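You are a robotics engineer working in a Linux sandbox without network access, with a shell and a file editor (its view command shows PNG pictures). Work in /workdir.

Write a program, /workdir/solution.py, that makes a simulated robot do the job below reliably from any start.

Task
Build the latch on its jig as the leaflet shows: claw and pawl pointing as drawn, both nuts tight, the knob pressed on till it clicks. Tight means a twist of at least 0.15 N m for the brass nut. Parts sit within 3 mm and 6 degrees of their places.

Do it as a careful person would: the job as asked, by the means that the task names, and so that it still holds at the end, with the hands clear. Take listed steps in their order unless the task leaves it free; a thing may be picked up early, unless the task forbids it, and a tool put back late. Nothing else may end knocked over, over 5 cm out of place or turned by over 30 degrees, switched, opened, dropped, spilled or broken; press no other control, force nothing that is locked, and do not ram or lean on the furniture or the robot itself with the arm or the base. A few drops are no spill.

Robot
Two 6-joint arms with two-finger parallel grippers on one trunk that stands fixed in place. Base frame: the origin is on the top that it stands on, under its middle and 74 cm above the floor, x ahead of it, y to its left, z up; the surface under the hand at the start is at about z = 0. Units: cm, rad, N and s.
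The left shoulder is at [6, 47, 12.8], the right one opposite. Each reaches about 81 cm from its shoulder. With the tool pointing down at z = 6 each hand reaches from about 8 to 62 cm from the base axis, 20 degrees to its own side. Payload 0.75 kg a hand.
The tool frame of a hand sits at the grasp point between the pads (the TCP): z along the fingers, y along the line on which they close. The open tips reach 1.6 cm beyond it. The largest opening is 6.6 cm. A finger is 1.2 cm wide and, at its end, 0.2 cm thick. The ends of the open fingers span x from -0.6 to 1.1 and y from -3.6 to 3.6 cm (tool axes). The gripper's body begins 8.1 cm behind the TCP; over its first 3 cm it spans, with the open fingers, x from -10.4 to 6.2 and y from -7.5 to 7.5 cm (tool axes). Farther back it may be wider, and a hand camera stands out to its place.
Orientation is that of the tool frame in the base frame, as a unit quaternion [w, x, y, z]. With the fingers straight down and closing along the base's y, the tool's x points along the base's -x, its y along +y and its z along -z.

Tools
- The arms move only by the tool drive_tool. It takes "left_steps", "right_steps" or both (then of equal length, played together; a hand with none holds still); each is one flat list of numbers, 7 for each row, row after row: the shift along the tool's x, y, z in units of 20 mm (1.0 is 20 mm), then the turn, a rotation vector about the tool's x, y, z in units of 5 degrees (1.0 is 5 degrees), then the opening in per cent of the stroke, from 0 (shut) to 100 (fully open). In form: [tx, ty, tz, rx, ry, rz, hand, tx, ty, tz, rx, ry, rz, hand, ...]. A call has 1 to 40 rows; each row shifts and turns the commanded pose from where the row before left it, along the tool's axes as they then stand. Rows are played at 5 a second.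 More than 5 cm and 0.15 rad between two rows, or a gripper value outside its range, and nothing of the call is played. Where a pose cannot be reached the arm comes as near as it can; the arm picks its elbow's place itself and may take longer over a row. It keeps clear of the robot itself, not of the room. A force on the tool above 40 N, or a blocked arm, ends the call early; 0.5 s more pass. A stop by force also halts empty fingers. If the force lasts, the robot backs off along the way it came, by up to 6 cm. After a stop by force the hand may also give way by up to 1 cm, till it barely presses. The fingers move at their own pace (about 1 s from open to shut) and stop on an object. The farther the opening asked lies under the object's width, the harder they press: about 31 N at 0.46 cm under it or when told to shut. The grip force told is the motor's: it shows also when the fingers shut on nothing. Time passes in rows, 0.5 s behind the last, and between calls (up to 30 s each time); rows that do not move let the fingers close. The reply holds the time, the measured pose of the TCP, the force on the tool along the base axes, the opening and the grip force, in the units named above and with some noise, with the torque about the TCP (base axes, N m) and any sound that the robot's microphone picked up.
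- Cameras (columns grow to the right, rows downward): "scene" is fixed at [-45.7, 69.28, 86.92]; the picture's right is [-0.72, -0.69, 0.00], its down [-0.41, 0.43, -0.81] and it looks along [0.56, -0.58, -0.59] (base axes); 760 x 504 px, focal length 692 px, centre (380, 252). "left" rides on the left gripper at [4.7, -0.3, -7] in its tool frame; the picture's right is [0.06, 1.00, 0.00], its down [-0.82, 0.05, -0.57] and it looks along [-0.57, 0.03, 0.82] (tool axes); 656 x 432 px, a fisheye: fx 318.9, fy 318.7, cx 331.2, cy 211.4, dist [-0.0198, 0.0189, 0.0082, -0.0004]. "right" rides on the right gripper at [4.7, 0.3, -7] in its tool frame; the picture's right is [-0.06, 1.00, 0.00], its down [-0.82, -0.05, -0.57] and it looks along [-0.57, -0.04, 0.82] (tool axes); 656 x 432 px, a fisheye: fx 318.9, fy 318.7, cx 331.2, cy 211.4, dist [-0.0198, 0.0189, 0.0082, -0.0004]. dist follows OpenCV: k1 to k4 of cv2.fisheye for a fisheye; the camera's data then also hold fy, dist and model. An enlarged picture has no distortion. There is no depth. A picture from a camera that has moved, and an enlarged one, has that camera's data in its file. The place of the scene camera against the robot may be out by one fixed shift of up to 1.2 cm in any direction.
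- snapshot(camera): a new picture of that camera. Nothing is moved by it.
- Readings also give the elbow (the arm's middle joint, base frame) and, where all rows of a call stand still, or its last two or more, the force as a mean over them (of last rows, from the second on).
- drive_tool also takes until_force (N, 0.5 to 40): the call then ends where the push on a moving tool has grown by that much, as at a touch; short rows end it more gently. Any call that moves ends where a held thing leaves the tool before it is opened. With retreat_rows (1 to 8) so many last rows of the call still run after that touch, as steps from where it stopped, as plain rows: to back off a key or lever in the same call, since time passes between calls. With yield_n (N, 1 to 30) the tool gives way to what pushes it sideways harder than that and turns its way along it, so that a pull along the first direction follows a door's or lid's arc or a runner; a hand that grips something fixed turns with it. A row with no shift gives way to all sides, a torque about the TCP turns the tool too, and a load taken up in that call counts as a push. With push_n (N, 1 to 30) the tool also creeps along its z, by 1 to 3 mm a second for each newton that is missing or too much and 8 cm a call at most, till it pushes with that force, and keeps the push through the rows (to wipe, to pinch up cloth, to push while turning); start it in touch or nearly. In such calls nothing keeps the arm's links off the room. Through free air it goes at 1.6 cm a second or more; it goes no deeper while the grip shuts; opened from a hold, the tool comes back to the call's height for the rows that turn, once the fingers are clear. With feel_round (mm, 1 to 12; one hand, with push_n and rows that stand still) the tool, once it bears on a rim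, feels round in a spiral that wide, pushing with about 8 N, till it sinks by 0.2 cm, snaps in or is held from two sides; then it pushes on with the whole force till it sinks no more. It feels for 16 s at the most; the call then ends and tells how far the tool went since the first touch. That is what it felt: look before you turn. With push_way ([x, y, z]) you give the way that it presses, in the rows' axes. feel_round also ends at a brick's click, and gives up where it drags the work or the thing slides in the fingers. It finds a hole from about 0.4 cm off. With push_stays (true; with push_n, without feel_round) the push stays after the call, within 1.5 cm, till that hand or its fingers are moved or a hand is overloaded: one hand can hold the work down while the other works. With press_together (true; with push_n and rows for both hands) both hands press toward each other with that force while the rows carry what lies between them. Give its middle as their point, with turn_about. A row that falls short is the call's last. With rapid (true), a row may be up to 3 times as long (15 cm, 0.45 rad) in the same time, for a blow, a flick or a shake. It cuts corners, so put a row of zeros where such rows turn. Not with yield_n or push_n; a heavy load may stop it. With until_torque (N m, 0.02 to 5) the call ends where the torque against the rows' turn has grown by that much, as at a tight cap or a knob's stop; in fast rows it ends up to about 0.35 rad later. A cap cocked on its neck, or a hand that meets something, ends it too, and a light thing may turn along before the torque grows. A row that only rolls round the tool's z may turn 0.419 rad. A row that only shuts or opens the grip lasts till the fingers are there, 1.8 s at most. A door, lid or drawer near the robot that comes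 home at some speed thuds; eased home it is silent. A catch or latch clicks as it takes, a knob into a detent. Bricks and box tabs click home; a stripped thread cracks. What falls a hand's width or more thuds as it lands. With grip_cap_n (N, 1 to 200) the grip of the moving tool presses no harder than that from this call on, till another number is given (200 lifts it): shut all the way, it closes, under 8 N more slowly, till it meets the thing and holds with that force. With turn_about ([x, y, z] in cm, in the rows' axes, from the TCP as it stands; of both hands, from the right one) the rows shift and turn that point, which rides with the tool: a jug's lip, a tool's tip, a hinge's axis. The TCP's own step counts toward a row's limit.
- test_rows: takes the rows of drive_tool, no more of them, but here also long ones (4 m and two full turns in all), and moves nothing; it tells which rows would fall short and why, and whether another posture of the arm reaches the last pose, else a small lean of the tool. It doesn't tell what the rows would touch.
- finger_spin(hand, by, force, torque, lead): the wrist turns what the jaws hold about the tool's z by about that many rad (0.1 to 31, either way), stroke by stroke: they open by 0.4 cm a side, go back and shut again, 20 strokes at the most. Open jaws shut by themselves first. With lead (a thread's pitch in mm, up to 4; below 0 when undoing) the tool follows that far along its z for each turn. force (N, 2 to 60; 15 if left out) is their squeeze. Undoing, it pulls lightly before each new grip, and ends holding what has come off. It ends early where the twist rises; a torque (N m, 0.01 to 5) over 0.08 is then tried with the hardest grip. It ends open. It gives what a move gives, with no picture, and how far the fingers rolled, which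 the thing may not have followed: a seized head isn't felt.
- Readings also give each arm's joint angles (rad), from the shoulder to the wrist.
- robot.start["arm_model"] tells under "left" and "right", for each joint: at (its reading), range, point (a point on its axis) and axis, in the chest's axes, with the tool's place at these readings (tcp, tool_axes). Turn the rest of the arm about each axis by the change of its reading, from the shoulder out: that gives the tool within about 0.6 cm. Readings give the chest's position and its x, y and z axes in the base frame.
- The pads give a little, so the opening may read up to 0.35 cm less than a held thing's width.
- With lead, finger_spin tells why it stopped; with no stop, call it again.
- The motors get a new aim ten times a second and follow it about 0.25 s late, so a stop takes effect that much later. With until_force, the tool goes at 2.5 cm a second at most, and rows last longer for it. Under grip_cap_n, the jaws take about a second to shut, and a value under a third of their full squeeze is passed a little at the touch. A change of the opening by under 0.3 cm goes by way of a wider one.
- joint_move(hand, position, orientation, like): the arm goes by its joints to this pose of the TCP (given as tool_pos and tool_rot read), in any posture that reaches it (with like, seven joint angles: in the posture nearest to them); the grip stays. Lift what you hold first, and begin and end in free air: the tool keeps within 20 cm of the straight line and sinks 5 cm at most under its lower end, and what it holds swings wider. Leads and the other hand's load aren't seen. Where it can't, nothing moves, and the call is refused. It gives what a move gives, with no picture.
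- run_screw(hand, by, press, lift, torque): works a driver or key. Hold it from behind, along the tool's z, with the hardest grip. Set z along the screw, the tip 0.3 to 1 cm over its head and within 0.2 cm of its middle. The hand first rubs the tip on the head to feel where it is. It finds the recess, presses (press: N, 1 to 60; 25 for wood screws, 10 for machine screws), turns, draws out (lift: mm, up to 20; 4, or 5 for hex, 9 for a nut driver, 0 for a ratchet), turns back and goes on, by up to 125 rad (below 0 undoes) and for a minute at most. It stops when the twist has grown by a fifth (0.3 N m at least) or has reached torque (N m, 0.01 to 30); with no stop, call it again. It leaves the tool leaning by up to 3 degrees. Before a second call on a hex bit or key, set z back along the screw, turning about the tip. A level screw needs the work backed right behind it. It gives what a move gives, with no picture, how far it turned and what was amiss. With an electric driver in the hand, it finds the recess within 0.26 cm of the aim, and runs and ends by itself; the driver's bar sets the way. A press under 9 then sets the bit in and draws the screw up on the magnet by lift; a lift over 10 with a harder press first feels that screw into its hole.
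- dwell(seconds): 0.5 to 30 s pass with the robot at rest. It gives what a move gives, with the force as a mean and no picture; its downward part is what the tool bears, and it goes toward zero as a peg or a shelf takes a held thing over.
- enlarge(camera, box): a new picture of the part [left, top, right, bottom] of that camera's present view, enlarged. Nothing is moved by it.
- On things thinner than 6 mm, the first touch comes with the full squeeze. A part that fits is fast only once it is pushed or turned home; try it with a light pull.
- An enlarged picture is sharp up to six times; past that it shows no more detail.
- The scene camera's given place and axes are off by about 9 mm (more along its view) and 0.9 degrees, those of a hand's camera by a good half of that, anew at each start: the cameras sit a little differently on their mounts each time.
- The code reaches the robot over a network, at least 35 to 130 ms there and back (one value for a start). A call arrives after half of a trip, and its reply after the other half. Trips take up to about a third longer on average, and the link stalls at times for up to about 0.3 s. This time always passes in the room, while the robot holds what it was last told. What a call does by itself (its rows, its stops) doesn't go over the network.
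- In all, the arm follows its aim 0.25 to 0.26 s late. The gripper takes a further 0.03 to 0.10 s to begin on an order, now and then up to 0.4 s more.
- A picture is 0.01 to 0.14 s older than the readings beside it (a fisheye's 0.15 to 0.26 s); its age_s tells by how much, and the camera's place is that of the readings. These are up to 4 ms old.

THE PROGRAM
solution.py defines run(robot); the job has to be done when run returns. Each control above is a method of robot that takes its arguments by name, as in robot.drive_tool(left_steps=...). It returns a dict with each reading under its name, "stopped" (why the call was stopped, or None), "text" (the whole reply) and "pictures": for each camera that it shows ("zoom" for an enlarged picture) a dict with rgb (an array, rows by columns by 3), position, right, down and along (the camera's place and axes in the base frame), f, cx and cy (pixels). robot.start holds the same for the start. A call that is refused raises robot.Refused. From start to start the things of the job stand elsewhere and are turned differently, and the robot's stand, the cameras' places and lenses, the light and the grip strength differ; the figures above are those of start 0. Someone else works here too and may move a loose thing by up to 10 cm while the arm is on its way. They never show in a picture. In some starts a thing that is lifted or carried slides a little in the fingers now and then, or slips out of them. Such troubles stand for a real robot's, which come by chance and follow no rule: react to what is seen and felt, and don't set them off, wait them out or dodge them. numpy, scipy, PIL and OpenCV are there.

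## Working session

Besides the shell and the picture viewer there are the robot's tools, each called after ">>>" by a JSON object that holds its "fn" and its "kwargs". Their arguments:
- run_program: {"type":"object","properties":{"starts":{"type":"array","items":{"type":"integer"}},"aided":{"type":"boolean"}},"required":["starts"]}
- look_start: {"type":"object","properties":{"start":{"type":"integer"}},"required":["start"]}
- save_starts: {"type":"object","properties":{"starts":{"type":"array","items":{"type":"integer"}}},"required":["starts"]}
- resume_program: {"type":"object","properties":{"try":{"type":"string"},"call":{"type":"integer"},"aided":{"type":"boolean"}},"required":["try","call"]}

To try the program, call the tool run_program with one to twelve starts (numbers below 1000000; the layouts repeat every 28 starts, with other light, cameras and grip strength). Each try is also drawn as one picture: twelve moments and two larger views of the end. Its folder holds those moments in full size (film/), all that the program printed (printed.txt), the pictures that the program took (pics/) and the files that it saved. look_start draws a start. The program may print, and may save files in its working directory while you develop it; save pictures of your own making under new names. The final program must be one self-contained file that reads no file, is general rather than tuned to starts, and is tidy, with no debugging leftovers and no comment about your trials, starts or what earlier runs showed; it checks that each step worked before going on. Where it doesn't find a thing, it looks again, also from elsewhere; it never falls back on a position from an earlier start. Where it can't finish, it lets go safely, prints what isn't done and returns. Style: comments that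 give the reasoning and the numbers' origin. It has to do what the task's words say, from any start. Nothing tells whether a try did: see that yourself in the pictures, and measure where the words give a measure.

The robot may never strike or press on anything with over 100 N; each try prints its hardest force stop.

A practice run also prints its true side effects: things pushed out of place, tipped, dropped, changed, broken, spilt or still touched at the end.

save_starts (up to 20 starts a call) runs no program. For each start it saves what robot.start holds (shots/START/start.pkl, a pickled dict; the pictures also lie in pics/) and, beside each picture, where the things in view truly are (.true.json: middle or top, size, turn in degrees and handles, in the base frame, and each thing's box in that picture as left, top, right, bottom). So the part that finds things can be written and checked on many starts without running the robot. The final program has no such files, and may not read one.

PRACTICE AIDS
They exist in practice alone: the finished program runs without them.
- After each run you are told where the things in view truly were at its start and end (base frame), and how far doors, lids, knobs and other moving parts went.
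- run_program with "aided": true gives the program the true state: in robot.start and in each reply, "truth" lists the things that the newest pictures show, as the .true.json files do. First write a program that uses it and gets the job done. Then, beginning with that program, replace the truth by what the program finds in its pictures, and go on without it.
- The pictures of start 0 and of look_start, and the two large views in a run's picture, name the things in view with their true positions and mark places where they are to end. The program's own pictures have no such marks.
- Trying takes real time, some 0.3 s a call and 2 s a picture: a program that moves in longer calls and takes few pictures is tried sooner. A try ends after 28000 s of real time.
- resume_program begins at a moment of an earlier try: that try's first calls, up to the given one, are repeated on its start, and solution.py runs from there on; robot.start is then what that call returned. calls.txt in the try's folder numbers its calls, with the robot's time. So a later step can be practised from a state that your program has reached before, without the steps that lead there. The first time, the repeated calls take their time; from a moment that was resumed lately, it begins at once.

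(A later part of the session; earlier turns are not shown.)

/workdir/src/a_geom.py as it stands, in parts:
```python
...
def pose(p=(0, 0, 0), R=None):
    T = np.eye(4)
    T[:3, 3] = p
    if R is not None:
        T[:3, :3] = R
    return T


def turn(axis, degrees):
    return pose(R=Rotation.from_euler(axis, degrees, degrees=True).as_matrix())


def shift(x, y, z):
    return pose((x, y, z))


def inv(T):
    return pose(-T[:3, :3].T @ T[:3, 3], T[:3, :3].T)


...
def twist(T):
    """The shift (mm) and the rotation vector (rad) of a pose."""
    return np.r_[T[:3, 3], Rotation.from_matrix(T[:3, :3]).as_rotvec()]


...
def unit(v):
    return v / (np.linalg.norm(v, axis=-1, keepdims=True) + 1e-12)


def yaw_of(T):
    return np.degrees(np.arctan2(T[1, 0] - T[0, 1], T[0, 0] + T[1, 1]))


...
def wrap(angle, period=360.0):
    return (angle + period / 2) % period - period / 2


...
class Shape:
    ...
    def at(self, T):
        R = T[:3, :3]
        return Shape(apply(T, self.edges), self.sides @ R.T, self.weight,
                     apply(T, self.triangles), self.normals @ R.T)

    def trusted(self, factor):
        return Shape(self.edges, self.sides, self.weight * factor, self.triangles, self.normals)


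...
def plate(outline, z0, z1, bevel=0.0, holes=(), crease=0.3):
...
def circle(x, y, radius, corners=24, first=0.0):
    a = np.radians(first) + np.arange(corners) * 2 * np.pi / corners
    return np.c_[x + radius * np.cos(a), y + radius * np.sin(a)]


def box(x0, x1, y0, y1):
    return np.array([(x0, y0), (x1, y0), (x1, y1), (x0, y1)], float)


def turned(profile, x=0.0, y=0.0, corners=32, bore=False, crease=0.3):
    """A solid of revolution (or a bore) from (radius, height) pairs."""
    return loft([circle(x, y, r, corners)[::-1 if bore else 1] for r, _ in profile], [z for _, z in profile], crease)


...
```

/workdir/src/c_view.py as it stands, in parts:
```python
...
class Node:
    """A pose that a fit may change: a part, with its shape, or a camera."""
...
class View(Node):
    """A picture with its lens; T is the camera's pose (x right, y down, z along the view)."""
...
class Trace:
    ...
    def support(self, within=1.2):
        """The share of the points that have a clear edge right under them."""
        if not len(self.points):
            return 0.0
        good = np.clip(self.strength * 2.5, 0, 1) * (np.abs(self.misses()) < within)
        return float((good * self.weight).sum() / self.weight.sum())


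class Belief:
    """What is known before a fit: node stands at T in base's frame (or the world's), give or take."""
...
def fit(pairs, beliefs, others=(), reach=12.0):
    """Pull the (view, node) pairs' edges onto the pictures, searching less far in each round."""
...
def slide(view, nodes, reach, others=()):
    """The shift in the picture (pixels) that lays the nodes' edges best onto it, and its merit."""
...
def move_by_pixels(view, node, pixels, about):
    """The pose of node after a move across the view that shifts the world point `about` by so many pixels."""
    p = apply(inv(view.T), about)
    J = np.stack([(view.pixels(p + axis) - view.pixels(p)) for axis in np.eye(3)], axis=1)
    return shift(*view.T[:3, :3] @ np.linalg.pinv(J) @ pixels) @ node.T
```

View /workdir/view/b.png

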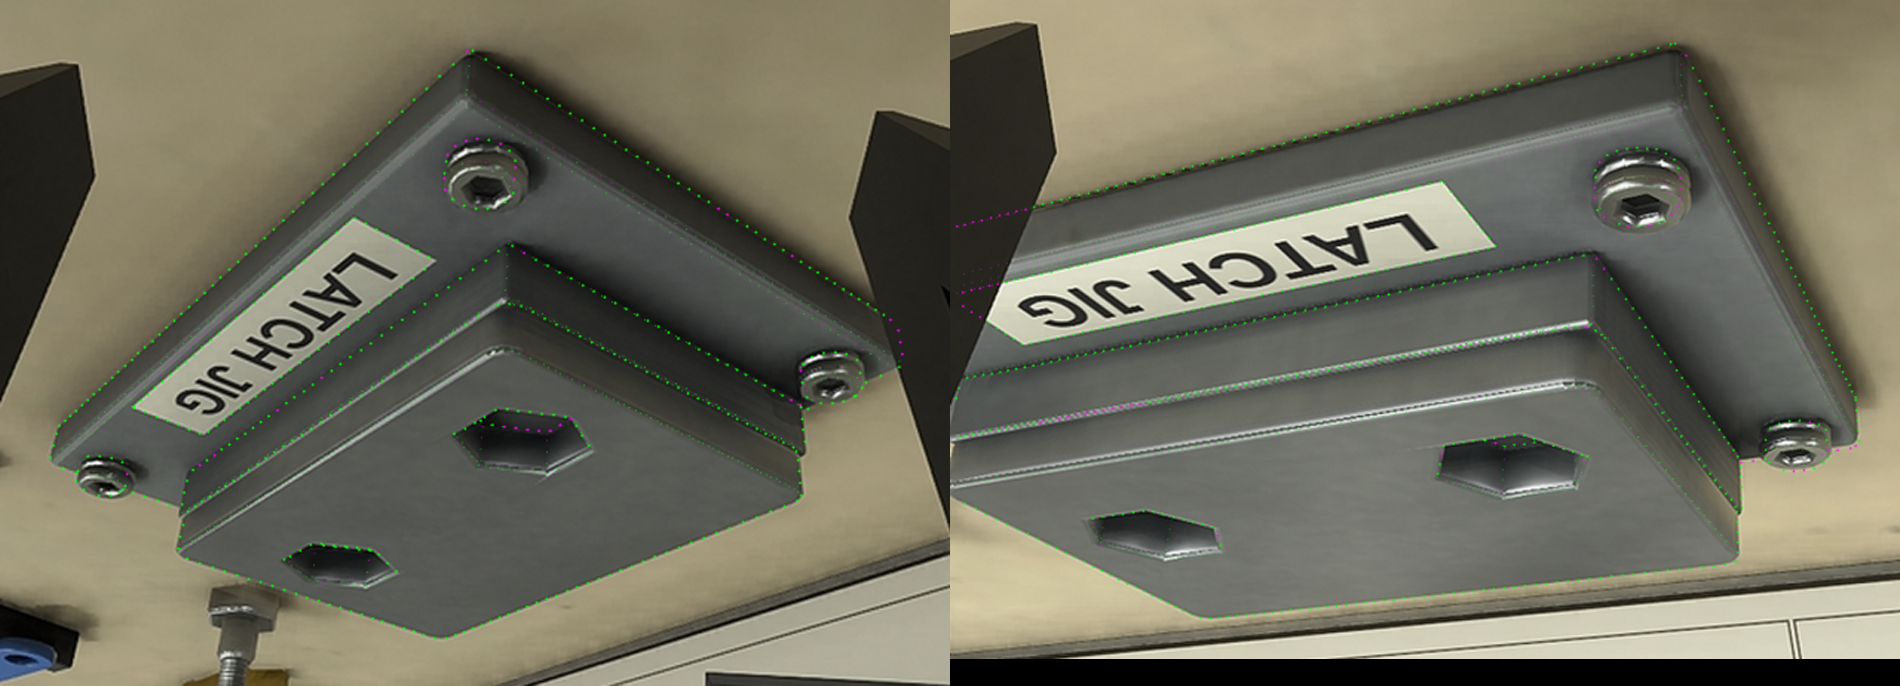

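```bash
cd /workdir; cat > src/b_shapes.py <<'E'


# ----------------------------------------------------------------------------------------------
# The things of the job. The sizes were measured in hand-camera pictures from several sides.
# Every part is drawn as it lies in the leaflet's view from above: x to the right, y to the back.
# ----------------------------------------------------------------------------------------------
PIVOTS = np.array([(-34.0, -3.5), (34.0, 3.5)])  # the pawl's bolt and the claw's bolt
POCKET_FLOOR, JIG_TOP = 22.0, 30.4
HEAD, SHOULDER, BOLT_LENGTH = 8.0, 19.7, 37.0
SHEET, LEVER, STRAP = 2.9, 8.4, 4.0  # thickness of the bracket, of pawl and claw, of the strap
PIN, PIN_TOP = (-18.4, 28.3), 20.2
NUT_HEIGHT, KNOB_HEIGHT = 15.6, 26.0
FLANGE = shift(0, 53.6, 0) @ turn('x', 66.3)  # x along the flange, y up its outer face, z into it
REST_HEIGHT = 12.0


def jig_shape():
    corners = ((51.3, -21.8, -90), (51.3, 42.4, 0), (-51.3, 42.4, 90), (-51.3, -21.8, 180))
    top = np.concatenate([circle(x, y, 3.6, 12, first)[:4] for x, y, first in corners])
    base = plate(box(-74.8, 74.8, -49.7, 49.7), 0, 10.6, 1.1)
    base.weight[base.edges[:, :, 2].max(1) < 2] *= 0.3  # its foot is lost in its own shadow
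    shape = base + plate(box(-54.9, 54.9, -25.4, 46.0), 10.6, POCKET_FLOOR, 0.5).trusted(0.4)
    shape += plate(top, POCKET_FLOOR, JIG_TOP, 0, [circle(x, y, 11.85, 6) for x, y in PIVOTS], crease=0.5)
    shape += plate(box(-43.1, 37.25, -46.85, -30.8), 10.6, 10.61, crease=1.0)  # the label
    for x in (-66.15, 66.15):
        for y in (-40.05, 40.05):
            shape += turned([(5.2, 10.6), (5.2, 14.8), (4.6, 15.4)], x, y, 16).trusted(0.3)
    return shape


def bracket_shape():
    outline = [(-49.6, 52.0), (-46.8, 44.3), (-47.9, 37.4), (-52.9, 32.3), (-59.8, 30.3), (-65.9, 30.3),
               (-65.8, 24.3), (-46.9, -14.4), (-41.9, -18.5), (20.0, -51.4), (26.0, -51.6), (26.9, -48.7),
               (21.9, -40.8), (22.8, -32.6), (30.0, -27.5), (39.0, -30.3), (46.3, -40.6), (52.2, -43.5),
               (59.0, -41.4), (58.8, -33.5), (30.1, 52.2)]
    holes = [circle(*PIVOTS[0], 6.84), circle(*PIVOTS[1], 5.9), circle(-28.9, 19.5, 3.15, 16),
             circle(-18.8, 4.4, 3.15, 16), circle(50.1, -34.5, 4.1, 16)]
    hook = [(-0.5, 1.2), (13.4, 1.2), (13.4, 11.3), (5.6, 11.3), (5.6, 16.2), (8.1, 16.2), (8.1, 20), (-0.5, 20)]
    return (plate(outline, 0, SHEET, 0.35, holes)
            + plate(box(-49.9, 29.7, 1, 18.9), 0, 2.4, 0.3).at(FLANGE).trusted(0.6)
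            + plate(hook, 0, 2.3, 0.3).at(shift(42.5, 8.6, 0) @ turn('z', 107.5) @ turn('x', 102)).trusted(0.3))


def pawl_shape():
    outline = [(-25.4, 22.3), (-10.7, -1.2), (-8.3, -6.7), (-3.6, -10.0), (2.2, -10.4), (45.3, -2.1),
               (45.0, 3.7), (7.3, 11.1), (-11.2, 33.3), (-19.2, 37.2), (-26.9, 31.3)]
    return (plate(outline, 0, LEVER, 0.55, [circle(0, 0, 5.8)], crease=0.6)
            + turned([(2.95, LEVER), (2.95, PIN_TOP - 0.9), (2.05, PIN_TOP)], *PIN, corners=20, crease=0.6))


def claw_shape():
    outline = [(-20, -2), (-15, -7), (-17, -29), (-13, -43), (-8, -43), (-7, -20), (-2, -15.5), (6, -15.5),
               (11, -20), (11, -38), (15.9, -38), (18, -17), (8.1, -1.5), (7.6, 3.1), (4.9, 6.6), (0.6, 8.2),
               (-2.9, 7.5), (-5.7, 5.7), (-6.9, 4), (-21, 4)]
    return plate(outline, 0, LEVER, 0.55, [circle(0, 0, 5.8)])


def strap_shape():
    half = np.linalg.norm(PIVOTS[1])
    outline = np.r_[circle(half, 0, 9.5, 12, -90)[:7], circle(-half, 0, 9.5, 12, 90)[:7]]
    return plate(outline, 0, STRAP, 0.55, [circle(-half, 0, 4.5), circle(half, 0, 4.5)])


SHAPES = {
    'jig': jig_shape(), 'bracket': bracket_shape(), 'pawl': pawl_shape(), 'claw': claw_shape(), 'strap': strap_shape(),
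    'bolt': plate(circle(0, 0, 10.97, 6), 0, HEAD, 0.55, crease=0.6) + turned(
        [(5.38, HEAD), (5.38, SHOULDER - 1.35), (3.97, SHOULDER), (3.97, BOLT_LENGTH - 1.1), (2.87, BOLT_LENGTH)],
        crease=0.6),
    'nut': turned([(9.2, 0), (10.05, 0.95), (10.05, NUT_HEIGHT - 0.95), (9.2, NUT_HEIGHT)], crease=0.5) + turned(
        [(5.0, 0), (4.3, 0.7), (4.3, NUT_HEIGHT - 0.7), (5.0, NUT_HEIGHT)], bore=True, crease=0.5),
    'knob': turned([(7.2, 0), (7.8, 0.6), (7.8, 14), (9, 18.2), (9, 23), (6.85, KNOB_HEIGHT)]),
}
E
cat > src/d0_chain.py <<'E'


# ----------------------------------------------------------------------------------------------
# The arms.
# ----------------------------------------------------------------------------------------------
JOINTS = [0, 1, 3, 4, 5, 6]  # the third of the seven listed joints does not exist on these arms
DOWN = pose(R=np.diag([-1.0, 1.0, -1.0]))  # fingers straight down, closing along the base's y


class Chain:
    """The joints of one arm, from robot.start['arm_model']."""

    def __init__(self, start, side):
        model = start['arm_model'][side]
        chest = np.array(start['chest position']) * 10
        self.at, self.range = np.array(model['at'])[JOINTS], np.array(model['range'])[JOINTS]
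        self.points = np.array(model['point'])[JOINTS] * 10 + chest
        self.axes = unit(np.array(model['axis'])[JOINTS])
        self.tool = pose(np.array(model['tcp']) * 10 + chest,
                         Rotation.from_matrix(np.array(model['tool_axes']).T).as_matrix())
        self.shoulder = self.points[1]

    def forward(self, q):
        """The tool's pose, and the axes of the joints with a point on each."""
        T, axes, points = np.eye(4), np.empty((6, 3)), np.empty((6, 3))
        for i, R in enumerate(Rotation.from_rotvec(self.axes * (q - self.at)[:, None]).as_matrix()):
            axes[i], points[i] = T[:3, :3] @ self.axes[i], T[:3, :3] @ self.points[i] + T[:3, 3]
            T = T @ pose(self.points[i] - R @ self.points[i], R)
        return T @ self.tool, axes, points

    def solve(self, goal, q):
        """Joint angles near q that put the tool at goal, or None."""
        for _ in range(40):
            T, axes, points = self.forward(q)
            miss = np.r_[goal[:3, 3] - T[:3, 3], 200 * twist(goal @ inv(T))[3:]]
            if np.linalg.norm(miss) < 0.02:
                return q
            J = np.vstack([np.cross(axes, T[:3, 3] - points).T, 200 * axes.T])
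            step = np.linalg.solve(J.T @ J + 20 * np.eye(6), J.T @ miss)
            q = np.clip(q + step * min(1, 0.5 / np.abs(step).max()), *self.range.T)
        return None
E
cat > dev/exp2.py <<'E'
import pickle
def rd(r,h):
    w,x,y,z=r[h+'_tool_rot']; return pose(np.array(r[h+'_tool_pos'])*10,Rotation.from_quat([x,y,z,w]).as_matrix())
def qq(r,h): return np.array(r[h+'_joint angles'])[JOINTS]
def slim(r): return {k:v for k,v in r.items() if k not in('pictures','text','truth')}
def look_pose(target,dist,yaw,pitch):
    T=turn('z',yaw)@turn('y',pitch)@DOWN; R=T[:3,:3]
    return pose(np.array(target)-dist*R@np.array([-.57,0,.82])-R@np.array([47,0,-70]),R)
def run(robot):
    K={h:Chain(robot.start,h) for h in('left','right')}; st={'r':robot.start}; log=[]; fine=[]
    def jm(h,T):
        x,y,z,w=Rotation.from_matrix(T[:3,:3]).as_quat()
        az=np.arctan2(*(T[:2,3]-K[h].shoulder[:2])[::-1]); q0=np.array([az*(1 if h=='right' else -1),.2,1.3,0,1.6,0])
        q0[5]=np.radians(wrap(np.degrees(az)-yaw_of(T@inv(DOWN))))*(1 if h=='right' else -1)
        q=K[h].solve(T,q0)
        if q is None: print('noik',h); return False
        try: st['r']=robot.joint_move(hand=h,position=(T[:3,3]/10).tolist(),orientation=[float(v) for v in(w,x,y,z)],like=[float(v) for v in np.insert(q,2,0)])
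        except robot.Refused as e: print('ref',h,e); return False
        st['r']=robot.dwell(seconds=.5); return True
    def shot(tag,h,w):
        z=robot.enlarge(camera=h,box=[331-w//2,211-w//2,331+w//2,211+w//2])['pictures']['zoom']; log.append((tag,h,z,slim(st['r']))); return z
    def drive(h,ds,g=100):
        R=rd(st['r'],h)[:3,:3]; rows=[]
        for d in ds: d=np.r_[d,np.zeros(6-len(d))]; rows+=list(R.T@d[:3]/20)+list(np.degrees(R.T@d[3:])/5)+[g]
        st['r']=robot.drive_tool(**{h+'_steps':[float(v) for v in rows]})
    park={'left':shift(280,400,250)@DOWN,'right':shift(280,-400,250)@DOWN}
    jm('right',park['right'])
    lf=[t for t in robot.start['truth'] if t['name']=='leaflet'][0]['centre']
    c=np.array([lf[0]*10-230,lf[1]*10,15])
    jm('left',look_pose(c,330,0,15)); v=View(shot('find','left',330))
    best=(-1,)
    for yw in range(-102,-77,4):
        n=Node(shift(c[0],c[1],-5)@turn('z',yw),SHAPES['jig']); d,m=slide(v,[n],150)
        if m>best[0]: best=(m,move_by_pixels(v,n,d,n.T[:3,3]))
    n.T=best[1]; t=fit([(v,n)],[Belief(n,10,3)]); print('jig',best[0],n.T[:3,3],yaw_of(n.T),t[0].support()); J=n.T
    c=J[:3,3]+[0,0,20]
    for h,o in(('left','right'),('right','left')):
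        jm(o,park[o]); s=1 if h=='right' else -1
        az=np.degrees(np.arctan2(*(c[:2]-K[h].shoulder[:2])[::-1]))
        for dy,pitch,dist in((0,0,200),(0,0,300),(0,-25,220),(0,20,260),(50,0,200),(-50,0,200),(90*s,-15,220),(-90*s,10,220),(140*s,35,220),(-140*s,35,220),(0,0,200),(20,-12,170)):
            if jm(h,look_pose(c,dist,az+dy,pitch)): shot('jig',h,int(np.clip(48000/dist,150,300)))
        jm(h,pose(c+[0,0,230]-80*unit(np.r_[c[:2]-K[h].shoulder[:2],0]))@turn('z',az)@DOWN)
        for g in(100,60,25):
            drive(h,[[0,0,0]]*3,g); shot('fing',h,300 if g>50 else 200)
        drive(h,[[0,0,0]]*3)
        # fine positioning
        site=pose(c+[0,-s*34,75]-20*unit(np.r_[c[:2]-K[h].shoulder[:2],0]))@turn('z',az)@DOWN
        if not jm(h,site): continue
        rng=np.random.default_rng(1); T0=rd(st['r'],h)
        for mode in('p','updown','dither'):
            for k in range(3):
                goal=T0[:3,3]+rng.uniform(-4,4,3)
                for it in range(6):
                    e=goal-rd(st['r'],h)[:3,3]
                    if mode=='p': drive(h,[e*.8])
                    elif mode=='updown': drive(h,[e+[0,0,12],[0,0,0],[0,0,-4],[0,0,-4],[0,0,-4]])
                    else: drive(h,[e+[3,0,5],[-3,3,-10],[-2,-3,9],[2,-2,-7],[1,2,5],[-1,0,-2]])
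                    fine.append((h,mode,k,it,rd(st['r'],h)[:3,3]-goal,qq(st['r'],h)))
        p0=rd(st['r'],h)[:3,3]
        for it in range(14):
            drive(h,[[0,0,-1.5]]); fine.append((h,'down',0,it,rd(st['r'],h)[:3,3]-p0,qq(st['r'],h)))
        for it in range(3):
            drive(h,[[0,0,7]]*3+[[0,0,0]]); fine.append((h,'up',0,it,rd(st['r'],h)[:3,3]-p0,qq(st['r'],h)))
            drive(h,[[0,0,-3]]*7); fine.append((h,'dn',0,it,rd(st['r'],h)[:3,3]-p0,qq(st['r'],h)))
        drive(h,[[0,0,30]]*3)
    pickle.dump((slim(robot.start),J,log,fine),open('cal.pkl','wb'))
E
cat src/a_geom.py src/b_shapes.py src/c_view.py src/d0_chain.py dev/exp2.py > solution.py
```

```text
(no output)
```

>>> {"fn": "run_program", "kwargs": {"starts": [0,3,4,6,9,11], "aided": true}}

```text
start 0: the program ran to its end; ended at 189 s after 157 calls; force stops 0; side effects: none; picture: runs/008_start0/film.png
truly, at the start (base frame, cm): latch bracket middle [25.8, 19.0, 1.1], turned 108.0 degrees; pivot bolt middle [5.5, -15.6, 1.8], turned -75.0 degrees; pivot bolt middle [22.3, -0.7, 1.8], turned -101.0 degrees; forked claw middle [45.8, -20.4, 0.4], turned 140.0 degrees; latch pawl middle [55.2, -42.1, 1.0], turned 31.0 degrees; cover strap middle [39.3, -32.3, 1.4], turned -122.0 degrees; brass nut middle [30.5, -19.6, 0.8], turned -53.0 degrees; brass nut middle [11.7, -6.0, 0.8], turned 22.0 degrees; release knob middle [30.5, 6.9, 1.3], turned 43.0 degrees; bracket rest middle [38.0, 20.0, 0.6], turned -90.0 degrees; strap rest middle [39.3, -32.3, 0.6], turned -122.0 degrees; leaflet middle [61.7, -8.9, 13.3], turned -90.0 degrees
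truly, at the end (base frame, cm): latch bracket middle [25.8, 19.0, 1.1], turned 108.0 degrees; pivot bolt middle [5.5, -15.6, 1.8], turned -75.0 degrees; pivot bolt middle [22.3, -0.7, 1.8], turned -101.0 degrees; forked claw middle [45.8, -20.4, 0.4], turned 140.0 degrees; latch pawl middle [55.2, -42.1, 1.0], turned 31.0 degrees; cover strap middle [39.3, -32.3, 1.4], turned -122.0 degrees; brass nut middle [30.5, -19.6, 0.8], turned -53.0 degrees; brass nut middle [11.7, -6.0, 0.8], turned 22.0 degrees; release knob middle [30.5, 6.9, 1.3], turned 43.0 degrees; leaflet middle [61.7, -8.9, 13.3], turned -90.0 degrees; strap rest middle [39.3, -32.3, 0.6], turned -122.0 degrees; bracket rest middle [38.0, 20.0, 0.6], turned -90.0 degrees
noik left
jig 0.6042963770342787 [386.31928221 -77.74666879  -3.59858691] -88.75559115657862 0.6713348169405905
noik left
noik left
noik left
noik left
noik left
noik left
noik left

start 3: the program ran to its end; ended at 175 s after 142 calls; force stops 0; side effects: none; picture: runs/008_start3/film.png
truly, at the start (base frame, cm): latch bracket middle [15.6, 1.7, 1.4], turned -52.0 degrees; pivot bolt middle [20.7, -26.0, 1.8], turned -74.0 degrees; pivot bolt middle [42.1, -22.7, 1.8], turned -16.0 degrees; forked claw middle [16.6, -36.9, 0.4], turned -96.0 degrees; latch pawl middle [27.7, -34.6, 1.0], turned 99.0 degrees; cover strap middle [38.9, -31.7, 1.4], turned -73.0 degrees; brass nut middle [31.9, 9.6, 0.8], turned 32.0 degrees; brass nut middle [47.9, -36.0, 0.8], turned -68.0 degrees; release knob middle [26.9, -26.7, 1.3], turned -166.0 degrees; bracket rest middle [23.7, 5.9, 0.6], turned -78.0 degrees; strap rest middle [38.9, -31.7, 0.6], turned -73.0 degrees; leaflet middle [57.1, -9.4, 13.3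], turned -88.0 degrees
truly, at the end (base frame, cm): latch bracket middle [15.6, 1.7, 1.4], turned -52.0 degrees; pivot bolt middle [20.7, -26.0, 1.8], turned -74.0 degrees; pivot bolt middle [42.1, -22.7, 1.8], turned -16.0 degrees; forked claw middle [16.6, -36.9, 0.4], turned -96.0 degrees; latch pawl middle [27.7, -34.6, 1.0], turned 99.0 degrees; cover strap middle [38.9, -31.7, 1.4], turned -73.0 degrees; brass nut middle [31.9, 9.6, 0.8], turned 32.0 degrees; brass nut middle [47.9, -36.0, 0.8], turned -68.0 degrees; release knob middle [26.9, -26.7, 1.3], turned -166.0 degrees; strap rest middle [38.9, -31.7, 0.6], turned -73.0 degrees; leaflet middle [57.1, -9.4, 13.3], turned -88.0 degrees; bracket rest middle [23.7, 5.9, 0.6], turned -78.0 degrees
noik left
jig 0.4105430265786742 [ 343.00607078 -133.60571386    4.81825398] -89.75774818119838 0.7701938298389198
noik left
noik left
noik left
noik left
noik left
noik left
noik left
noik left
noik left
noik left
noik left
noik left

start 4: the program ran to its end; ended at 287 s after 239 calls; force stops 0; side effects: none; picture: runs/008_start4/film.png
truly, at the start (base frame, cm): latch bracket middle [35.3, 29.9, 2.3], turned 170.0 degrees; pivot bolt middle [35.7, -13.7, 1.8], turned -112.0 degrees; pivot bolt middle [36.8, 14.4, 1.8], turned 59.0 degrees; forked claw middle [47.7, -32.6, 0.4], turned 172.0 degrees; latch pawl middle [36.1, -41.4, 1.0], turned 138.0 degrees; cover strap middle [32.3, -30.8, 1.4], turned -67.0 degrees; brass nut middle [10.1, 9.7, 0.8], turned -78.0 degrees; brass nut middle [45.3, -17.6, 0.8], turned 67.0 degrees; release knob middle [43.5, 8.7, 1.3], turned 101.0 degrees; bracket rest middle [32.5, 30.1, 0.6], turned -108.0 degrees; strap rest middle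 [32.3, -30.8, 0.6], turned -67.0 degrees; leaflet middle [62.4, -2.0, 13.3], turned -90.0 degrees
truly, at the end (base frame, cm): latch bracket middle [35.3, 29.9, 2.3], turned 170.0 degrees; pivot bolt middle [35.7, -13.7, 1.8], turned -112.0 degrees; pivot bolt middle [36.8, 14.4, 1.8], turned 59.0 degrees; forked claw middle [47.7, -32.6, 0.4], turned 172.0 degrees; latch pawl middle [36.1, -41.4, 1.0], turned 138.0 degrees; cover strap middle [32.3, -30.8, 1.4], turned -67.0 degrees; brass nut middle [10.1, 9.7, 0.8], turned -78.0 degrees; brass nut middle [45.3, -17.6, 0.8], turned 67.0 degrees; release knob middle [43.5, 8.7, 1.3], turned 101.0 degrees; leaflet middle [62.4, -2.0, 13.3], turned -90.0 degrees; bracket rest middle [32.5, 30.1, 0.6], turned -108.0 degrees; strap rest middle [32.3, -30.8, 0.6], turned -67.0 degrees
noik left
jig 0.5166493383325328 [390.53746065 -15.88259389  -8.67711666] -93.89891913182095 0.6913348098836546
noik left
noik left
noik left
noik right

start 6: the program ran to its end; ended at 307 s after 242 calls; force stops 0; side effects: none; picture: runs/008_start6/film.png
truly, at the start (base frame, cm): latch bracket middle [19.9, 9.2, 1.8], turned -116.0 degrees; pivot bolt middle [10.2, -4.2, 1.8], turned -18.0 degrees; pivot bolt middle [32.2, -6.9, 1.8], turned -62.0 degrees; forked claw middle [20.0, -49.7, 0.4], turned -22.0 degrees; latch pawl middle [24.2, -21.1, 1.0], turned -175.0 degrees; cover strap middle [22.9, -37.7, 1.4], turned -92.0 degrees; brass nut middle [5.3, -17.5, 0.8], turned 114.0 degrees; brass nut middle [30.9, -0.4, 0.8], turned 172.0 degrees; release knob middle [8.4, -13.2, 1.3], turned 112.0 degrees; strap rest middle [22.9, -37.7, 0.6], turned -92.0 degrees; leaflet middle [47.4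, -7.0, 13.3], turned -90.0 degrees; bracket rest middle [16.5, 15.2, 0.6], turned -60.0 degrees
truly, at the end (base frame, cm): latch bracket middle [19.9, 9.2, 1.8], turned -116.0 degrees; pivot bolt middle [10.2, -4.2, 1.8], turned -18.0 degrees; pivot bolt middle [32.2, -6.9, 1.8], turned -62.0 degrees; forked claw middle [20.0, -49.7, 0.4], turned -22.0 degrees; latch pawl middle [24.2, -21.1, 1.0], turned -175.0 degrees; cover strap middle [22.9, -37.7, 1.4], turned -92.0 degrees; brass nut middle [5.3, -17.5, 0.8], turned 114.0 degrees; brass nut middle [30.9, -0.4, 0.8], turned 172.0 degrees; release knob middle [8.4, -13.2, 1.3], turned 112.0 degrees; leaflet middle [47.4, -7.0, 13.3], turned -90.0 degrees; strap rest middle [22.9, -37.7, 0.6], turned -92.0 degrees; bracket rest middle [16.5, 15.2, 0.6], turned -60.0 degrees
noik left
jig 0.0 [244. -70.  -5.] -102.0 0.0
noik left
noik left
noik left

start 9: the program ran to its end; ended at 308 s after 250 calls; force stops 0; side effects: none; picture: runs/008_start9/film.png
truly, at the start (base frame, cm): latch bracket middle [18.9, 23.2, 2.3], turned -91.0 degrees; pivot bolt middle [29.7, 20.2, 1.8], turned -67.0 degrees; pivot bolt middle [9.8, 4.8, 1.8], turned -102.0 degrees; forked claw middle [37.3, 11.2, 0.4], turned 45.0 degrees; latch pawl middle [15.5, -11.5, 1.0], turned 173.0 degrees; cover strap middle [29.7, -15.4, 1.4], turned -99.0 degrees; brass nut middle [17.6, 7.2, 0.8], turned -131.0 degrees; brass nut middle [15.8, -27.1, 0.8], turned -159.0 degrees; release knob middle [13.7, -1.3, 1.3], turned 115.0 degrees; leaflet middle [52.5, 4.7, 13.3], turned -90.0 degrees; strap rest middle [29.7, -15.4, 0.6], turned -99.0 degrees; bracket rest middle [14.8, 24.2, 0.6], turned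 -65.0 degrees
truly, at the end (base frame, cm): latch bracket middle [18.9, 23.2, 2.3], turned -91.0 degrees; pivot bolt middle [29.7, 20.2, 1.8], turned -67.0 degrees; pivot bolt middle [9.8, 4.8, 1.8], turned -102.0 degrees; forked claw middle [37.3, 11.2, 0.4], turned 45.0 degrees; latch pawl middle [15.5, -11.5, 1.0], turned 173.0 degrees; cover strap middle [29.7, -15.4, 1.4], turned -99.0 degrees; brass nut middle [17.6, 7.2, 0.8], turned -131.0 degrees; brass nut middle [15.8, -27.1, 0.8], turned -159.0 degrees; release knob middle [13.7, -1.3, 1.3], turned 115.0 degrees; strap rest middle [29.7, -15.4, 0.6], turned -99.0 degrees; leaflet middle [52.5, 4.7, 13.3], turned -90.0 degrees; bracket rest middle [14.8, 24.2, 0.6], turned -65.0 degrees
jig 0.5037496678752742 [265.48091339  34.68933345 -15.60440836] -86.79642407412354 0.5919208974068125
noik right

start 11: the program ran to its end; ended at 297 s after 234 calls; force stops 0; side effects: none; picture: runs/008_start11/film.png
truly, at the start (base frame, cm): latch bracket middle [22.0, 23.6, 1.6], turned -26.0 degrees; pivot bolt middle [12.7, -10.2, 1.8], turned -31.0 degrees; pivot bolt middle [39.1, 10.2, 1.8], turned -111.0 degrees; forked claw middle [44.4, -47.2, 0.4], turned 150.0 degrees; latch pawl middle [23.5, -45.6, 1.0], turned -6.0 degrees; cover strap middle [44.7, -34.8, 1.4], turned -112.0 degrees; brass nut middle [18.3, -1.5, 0.8], turned 64.0 degrees; brass nut middle [19.8, -11.1, 0.8], turned 97.0 degrees; release knob middle [31.6, -29.9, 1.3], turned -91.0 degrees; strap rest middle [44.7, -34.8, 0.6], turned -112.0 degrees; leaflet middle [56.2, -3.1, 13.3], turned -91.0 degrees; bracket rest middle [29.6, 26.1, 0.6], turned -66.0 degrees
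truly, at the end (base frame, cm): latch bracket middle [22.0, 23.6, 1.6], turned -26.0 degrees; pivot bolt middle [12.7, -10.2, 1.8], turned -31.0 degrees; pivot bolt middle [39.1, 10.2, 1.8], turned -111.0 degrees; forked claw middle [44.4, -47.2, 0.4], turned 150.0 degrees; latch pawl middle [23.5, -45.6, 1.0], turned -6.0 degrees; cover strap middle [44.7, -34.8, 1.4], turned -112.0 degrees; brass nut middle [18.3, -1.5, 0.8], turned 64.0 degrees; brass nut middle [19.8, -11.1, 0.8], turned 97.0 degrees; release knob middle [31.6, -29.9, 1.3], turned -91.0 degrees; leaflet middle [56.2, -3.1, 13.3], turned -91.0 degrees; bracket rest middle [29.6, 26.1, 0.6], turned -66.0 degrees; strap rest middle [44.7, -34.8, 0.6], turned -112.0 degrees
noik left
jig 0.45354915875480606 [330.52565178 -85.59634495   7.70430673] -88.39704000037956 0.6427711317101837
noik left
noik left
noik left
noik left
noik left
noik left
```

```bash
cd /workdir; ls; ls src dev runs; wc -l src/* dev/*; cat src/a_geom.py src/b_shapes.py
```

```text
dev
pics
runs
shots
solution.py
src
start0
view
dev:
a1.py
ba.py
ba1.py
ba2.py
ba3.py
ba4.py
base0.py
exp2.py
lf.py
m1.py
rect.py
u.py
vis.py

runs:
002_start1
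004_start1
005_start1
006_start1
006_start2
006_start3
007_start1
008_start0
008_start11
008_start3
008_start4
008_start6
008_start9

src:
a_geom.py
b_shapes.py
c_view.py
d0_chain.py
  156 src/a_geom.py
   72 src/b_shapes.py
  239 src/c_view.py
   41 src/d0_chain.py
   10 dev/a1.py
   49 dev/ba.py
   10 dev/ba1.py
   11 dev/ba2.py
   27 dev/ba3.py
   13 dev/ba4.py
   54 dev/base0.py
   66 dev/exp2.py
   16 dev/lf.py
   20 dev/m1.py
   16 dev/rect.py
    9 dev/u.py
   20 dev/vis.py
  829 total
import cv2
import numpy as np
from scipy.spatial.transform import Rotation


# ----------------------------------------------------------------------------------------------
# Poses. Lengths are in mm, poses are 4 x 4 matrices, and angles are in degrees unless noted.
# ----------------------------------------------------------------------------------------------
UP = np.array([0.0, 0.0, 1.0])


def pose(p=(0, 0, 0), R=None):
    T = np.eye(4)
    T[:3, 3] = p
    if R is not None:
        T[:3, :3] = R
    return T


def turn(axis, degrees):
    return pose(R=Rotation.from_euler(axis, degrees, degrees=True).as_matrix())


def shift(x, y, z):
    return pose((x, y, z))


def inv(T):
    return pose(-T[:3, :3].T @ T[:3, 3], T[:3, :3].T)


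def apply(T, points):
    return np.asarray(points, float) @ T[:3, :3].T + T[:3, 3]


def twist(T):
    """The shift (mm) and the rotation vector (rad) of a pose."""
    return np.r_[T[:3, 3], Rotation.from_matrix(T[:3, :3]).as_rotvec()]


def untwist(v):
    return pose(v[:3], Rotation.from_rotvec(v[3:]).as_matrix())


def unit(v):
    return v / (np.linalg.norm(v, axis=-1, keepdims=True) + 1e-12)


def yaw_of(T):
    return np.degrees(np.arctan2(T[1, 0] - T[0, 1], T[0, 0] + T[1, 1]))


def tilt_of(T):
    return np.degrees(np.arccos(np.clip(T[2, 2], -1, 1)))


def wrap(angle, period=360.0):
    return (angle + period / 2) % period - period / 2


def adjoint(T):
    """Carries a small twist from the frame T into the frame that T is given in."""
    R, p = T[:3, :3], T[:3, 3]
    return np.block([[R, np.cross(p, R.T).T], [np.zeros((3, 3)), R]])


# ----------------------------------------------------------------------------------------------
# Shapes: stacks of rings, kept as edges (to be found in pictures) and triangles (which hide them).
# ----------------------------------------------------------------------------------------------
class Shape:
    def __init__(self, edges, sides, weight, triangles, normals):
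        self.edges = edges          # (n, 2, 3) end points
        self.sides = sides          # (n, 2, 3) normals of the two faces that meet there
        self.weight = weight        # (n, 2) trust in the edge as an outline and as a crease
        self.triangles = triangles  # (m, 3, 3)
        self.normals = normals      # (m, 3) outward; a triangle wound against it is a hole

    def __add__(self, other):
        return Shape(*(np.concatenate(pair) for pair in zip(vars(self).values(), vars(other).values())))

    def at(self, T):
        R = T[:3, :3]
        return Shape(apply(T, self.edges), self.sides @ R.T, self.weight,
                     apply(T, self.triangles), self.normals @ R.T)

    def trusted(self, factor):
        return Shape(self.edges, self.sides, self.weight * factor, self.triangles, self.normals)


def loft(outlines, heights, crease=0.3):
    """The solid through outlines of equally many corners, lowest first; clockwise ones make a hole."""
    ring = np.array([np.c_[o, np.full(len(o), z)] for o, z in zip(outlines, heights)], float)
    ahead = np.roll(ring, -1, axis=1)
    wall = unit(np.cross(ahead[1:] - ring[:-1], ring[1:] - ahead[:-1]))
    lid = np.broadcast_to(UP, (1,) + ring.shape[1:])
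    faces = np.concatenate([-lid, wall, lid])

    def join(*columns):
        return np.stack(columns, axis=2).reshape(-1, len(columns), 3)

    edges = np.concatenate([join(ring, ahead), join(ring[:-1], ring[1:])])
    sides = np.concatenate([join(faces[:-1], faces[1:]), join(np.roll(wall, 1, axis=1), wall)])
    sharp = (sides[:, 0] * sides[:, 1]).sum(1) < 0.85
    ends, next_ends = ring[[0, -1]], ahead[[0, -1]]
    triangles = np.concatenate([
        join(ring[:-1], ahead[:-1], ahead[1:]), join(ring[:-1], ahead[1:], ring[1:]),
        join(ends[:1] * UP, next_ends[:1], ends[:1]), join(ends[1:] * UP, ends[1:], next_ends[1:])])
    normals = np.concatenate([wall, wall, -lid, lid]).reshape(-1, 3)
    return Shape(edges, sides, np.c_[np.ones(len(edges)), crease * sharp], triangles, normals)


def inset(outline, by):
    along = unit(np.roll(outline, -1, axis=0) - outline)
    left = along[:, ::-1] * [-1, 1]
    before = np.roll(left, 1, axis=0)
    return outline + by * (left + before) / (1 + (left * before).sum(1, keepdims=True))


def plate(outline, z0, z1, bevel=0.0, holes=(), crease=0.3):
    shape = None
    for o in [np.array(outline, float)] + [h[::-1] for h in holes]:
        if bevel:
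            part = loft([inset(o, bevel), o, o, inset(o, bevel)], [z0, z0 + bevel, z1 - bevel, z1], crease)
        else:
            part = loft([o, o], [z0, z1], crease)
        shape = part if shape is None else shape + part
    return shape


def circle(x, y, radius, corners=24, first=0.0):
    a = np.radians(first) + np.arange(corners) * 2 * np.pi / corners
    return np.c_[x + radius * np.cos(a), y + radius * np.sin(a)]


def box(x0, x1, y0, y1):
    return np.array([(x0, y0), (x1, y0), (x1, y1), (x0, y1)], float)


def turned(profile, x=0.0, y=0.0, corners=32, bore=False, crease=0.3):
    """A solid of revolution (or a bore) from (radius, height) pairs."""
    return loft([circle(x, y, r, corners)[::-1 if bore else 1] for r, _ in profile], [z for _, z in profile], crease)


def hidden(points, shape):
    """Which points are covered by the shape; both are given in the camera's frame."""
    a, b, c = shape.triangles.transpose(1, 0, 2)
    depth = (shape.normals * a).sum(1)
    front = depth < 0
    a, b, c, normals, depth = a[front], b[front], c[front], shape.normals[front], depth[front]
    winding = np.sign((np.cross(b - a, c - a) * normals).sum(1)).astype(np.float32)
    # The points are drawn 0.4 mm towards the camera, so that their own faces do not hide them.
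    p = (points - 0.4 * unit(points)).astype(np.float32)
    hit = p @ normals.T.astype(np.float32) < depth - 0.05
    for u, v in ((a, b), (b, c), (c, a)):
        hit &= p @ (np.cross(u, v) * winding[:, None]).T.astype(np.float32) < 0
    return hit @ winding > 0.5


# ----------------------------------------------------------------------------------------------
# The things of the job. The sizes were measured in hand-camera pictures from several sides.
# Every part is drawn as it lies in the leaflet's view from above: x to the right, y to the back.
# ----------------------------------------------------------------------------------------------
PIVOTS = np.array([(-34.0, -3.5), (34.0, 3.5)])  # the pawl's bolt and the claw's bolt
POCKET_FLOOR, JIG_TOP = 22.0, 30.4
HEAD, SHOULDER, BOLT_LENGTH = 8.0, 19.7, 37.0
SHEET, LEVER, STRAP = 2.9, 8.4, 4.0  # thickness of the bracket, of pawl and claw, of the strap
PIN, PIN_TOP = (-18.4, 28.3), 20.2
NUT_HEIGHT, KNOB_HEIGHT = 15.6, 26.0
FLANGE = shift(0, 53.6, 0) @ turn('x', 66.3)  # x along the flange, y up its outer face, z into it
REST_HEIGHT = 12.0


def jig_shape():
    corners = ((51.3, -21.8, -90), (51.3, 42.4, 0), (-51.3, 42.4, 90), (-51.3, -21.8, 180))
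    top = np.concatenate([circle(x, y, 3.6, 12, first)[:4] for x, y, first in corners])
    base = plate(box(-74.8, 74.8, -49.7, 49.7), 0, 10.6, 1.1)
    base.weight[base.edges[:, :, 2].max(1) < 2] *= 0.3  # its foot is lost in its own shadow
    shape = base + plate(box(-54.9, 54.9, -25.4, 46.0), 10.6, POCKET_FLOOR, 0.5).trusted(0.4)
    shape += plate(top, POCKET_FLOOR, JIG_TOP, 0, [circle(x, y, 11.85, 6) for x, y in PIVOTS], crease=0.5)
    shape += plate(box(-43.1, 37.25, -46.85, -30.8), 10.6, 10.61, crease=1.0)  # the label
    for x in (-66.15, 66.15):
        for y in (-40.05, 40.05):
            shape += turned([(5.2, 10.6), (5.2, 14.8), (4.6, 15.4)], x, y, 16).trusted(0.3)
    return shape


def bracket_shape():
    outline = [(-49.6, 52.0), (-46.8, 44.3), (-47.9, 37.4), (-52.9, 32.3), (-59.8, 30.3), (-65.9, 30.3),
               (-65.8, 24.3), (-46.9, -14.4), (-41.9, -18.5), (20.0, -51.4), (26.0, -51.6), (26.9, -48.7),
               (21.9, -40.8), (22.8, -32.6), (30.0, -27.5), (39.0, -30.3), (46.3, -40.6), (52.2, -43.5),
               (59.0, -41.4), (58.8, -33.5), (30.1, 52.2)]
    holes = [circle(*PIVOTS[0], 6.84), circle(*PIVOTS[1], 5.9), circle(-28.9, 19.5, 3.15, 16),
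             circle(-18.8, 4.4, 3.15, 16), circle(50.1, -34.5, 4.1, 16)]
    hook = [(-0.5, 1.2), (13.4, 1.2), (13.4, 11.3), (5.6, 11.3), (5.6, 16.2), (8.1, 16.2), (8.1, 20), (-0.5, 20)]
    return (plate(outline, 0, SHEET, 0.35, holes)
            + plate(box(-49.9, 29.7, 1, 18.9), 0, 2.4, 0.3).at(FLANGE).trusted(0.6)
            + plate(hook, 0, 2.3, 0.3).at(shift(42.5, 8.6, 0) @ turn('z', 107.5) @ turn('x', 102)).trusted(0.3))


def pawl_shape():
    outline = [(-25.4, 22.3), (-10.7, -1.2), (-8.3, -6.7), (-3.6, -10.0), (2.2, -10.4), (45.3, -2.1),
               (45.0, 3.7), (7.3, 11.1), (-11.2, 33.3), (-19.2, 37.2), (-26.9, 31.3)]
    return (plate(outline, 0, LEVER, 0.55, [circle(0, 0, 5.8)], crease=0.6)
            + turned([(2.95, LEVER), (2.95, PIN_TOP - 0.9), (2.05, PIN_TOP)], *PIN, corners=20, crease=0.6))


def claw_shape():
    outline = [(-20, -2), (-15, -7), (-17, -29), (-13, -43), (-8, -43), (-7, -20), (-2, -15.5), (6, -15.5),
               (11, -20), (11, -38), (15.9, -38), (18, -17), (8.1, -1.5), (7.6, 3.1), (4.9, 6.6), (0.6, 8.2),
               (-2.9, 7.5), (-5.7, 5.7), (-6.9, 4), (-21, 4)]
    return plate(outline, 0, LEVER, 0.55, [circle(0, 0, 5.8)])


def strap_shape():
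    half = np.linalg.norm(PIVOTS[1])
    outline = np.r_[circle(half, 0, 9.5, 12, -90)[:7], circle(-half, 0, 9.5, 12, 90)[:7]]
    return plate(outline, 0, STRAP, 0.55, [circle(-half, 0, 4.5), circle(half, 0, 4.5)])


SHAPES = {
    'jig': jig_shape(), 'bracket': bracket_shape(), 'pawl': pawl_shape(), 'claw': claw_shape(), 'strap': strap_shape(),
    'bolt': plate(circle(0, 0, 10.97, 6), 0, HEAD, 0.55, crease=0.6) + turned(
        [(5.38, HEAD), (5.38, SHOULDER - 1.35), (3.97, SHOULDER), (3.97, BOLT_LENGTH - 1.1), (2.87, BOLT_LENGTH)],
        crease=0.6),
    'nut': turned([(9.2, 0), (10.05, 0.95), (10.05, NUT_HEIGHT - 0.95), (9.2, NUT_HEIGHT)], crease=0.5) + turned(
        [(5.0, 0), (4.3, 0.7), (4.3, NUT_HEIGHT - 0.7), (5.0, NUT_HEIGHT)], bore=True, crease=0.5),
    'knob': turned([(7.2, 0), (7.8, 0.6), (7.8, 14), (9, 18.2), (9, 23), (6.85, KNOB_HEIGHT)]),
}
```

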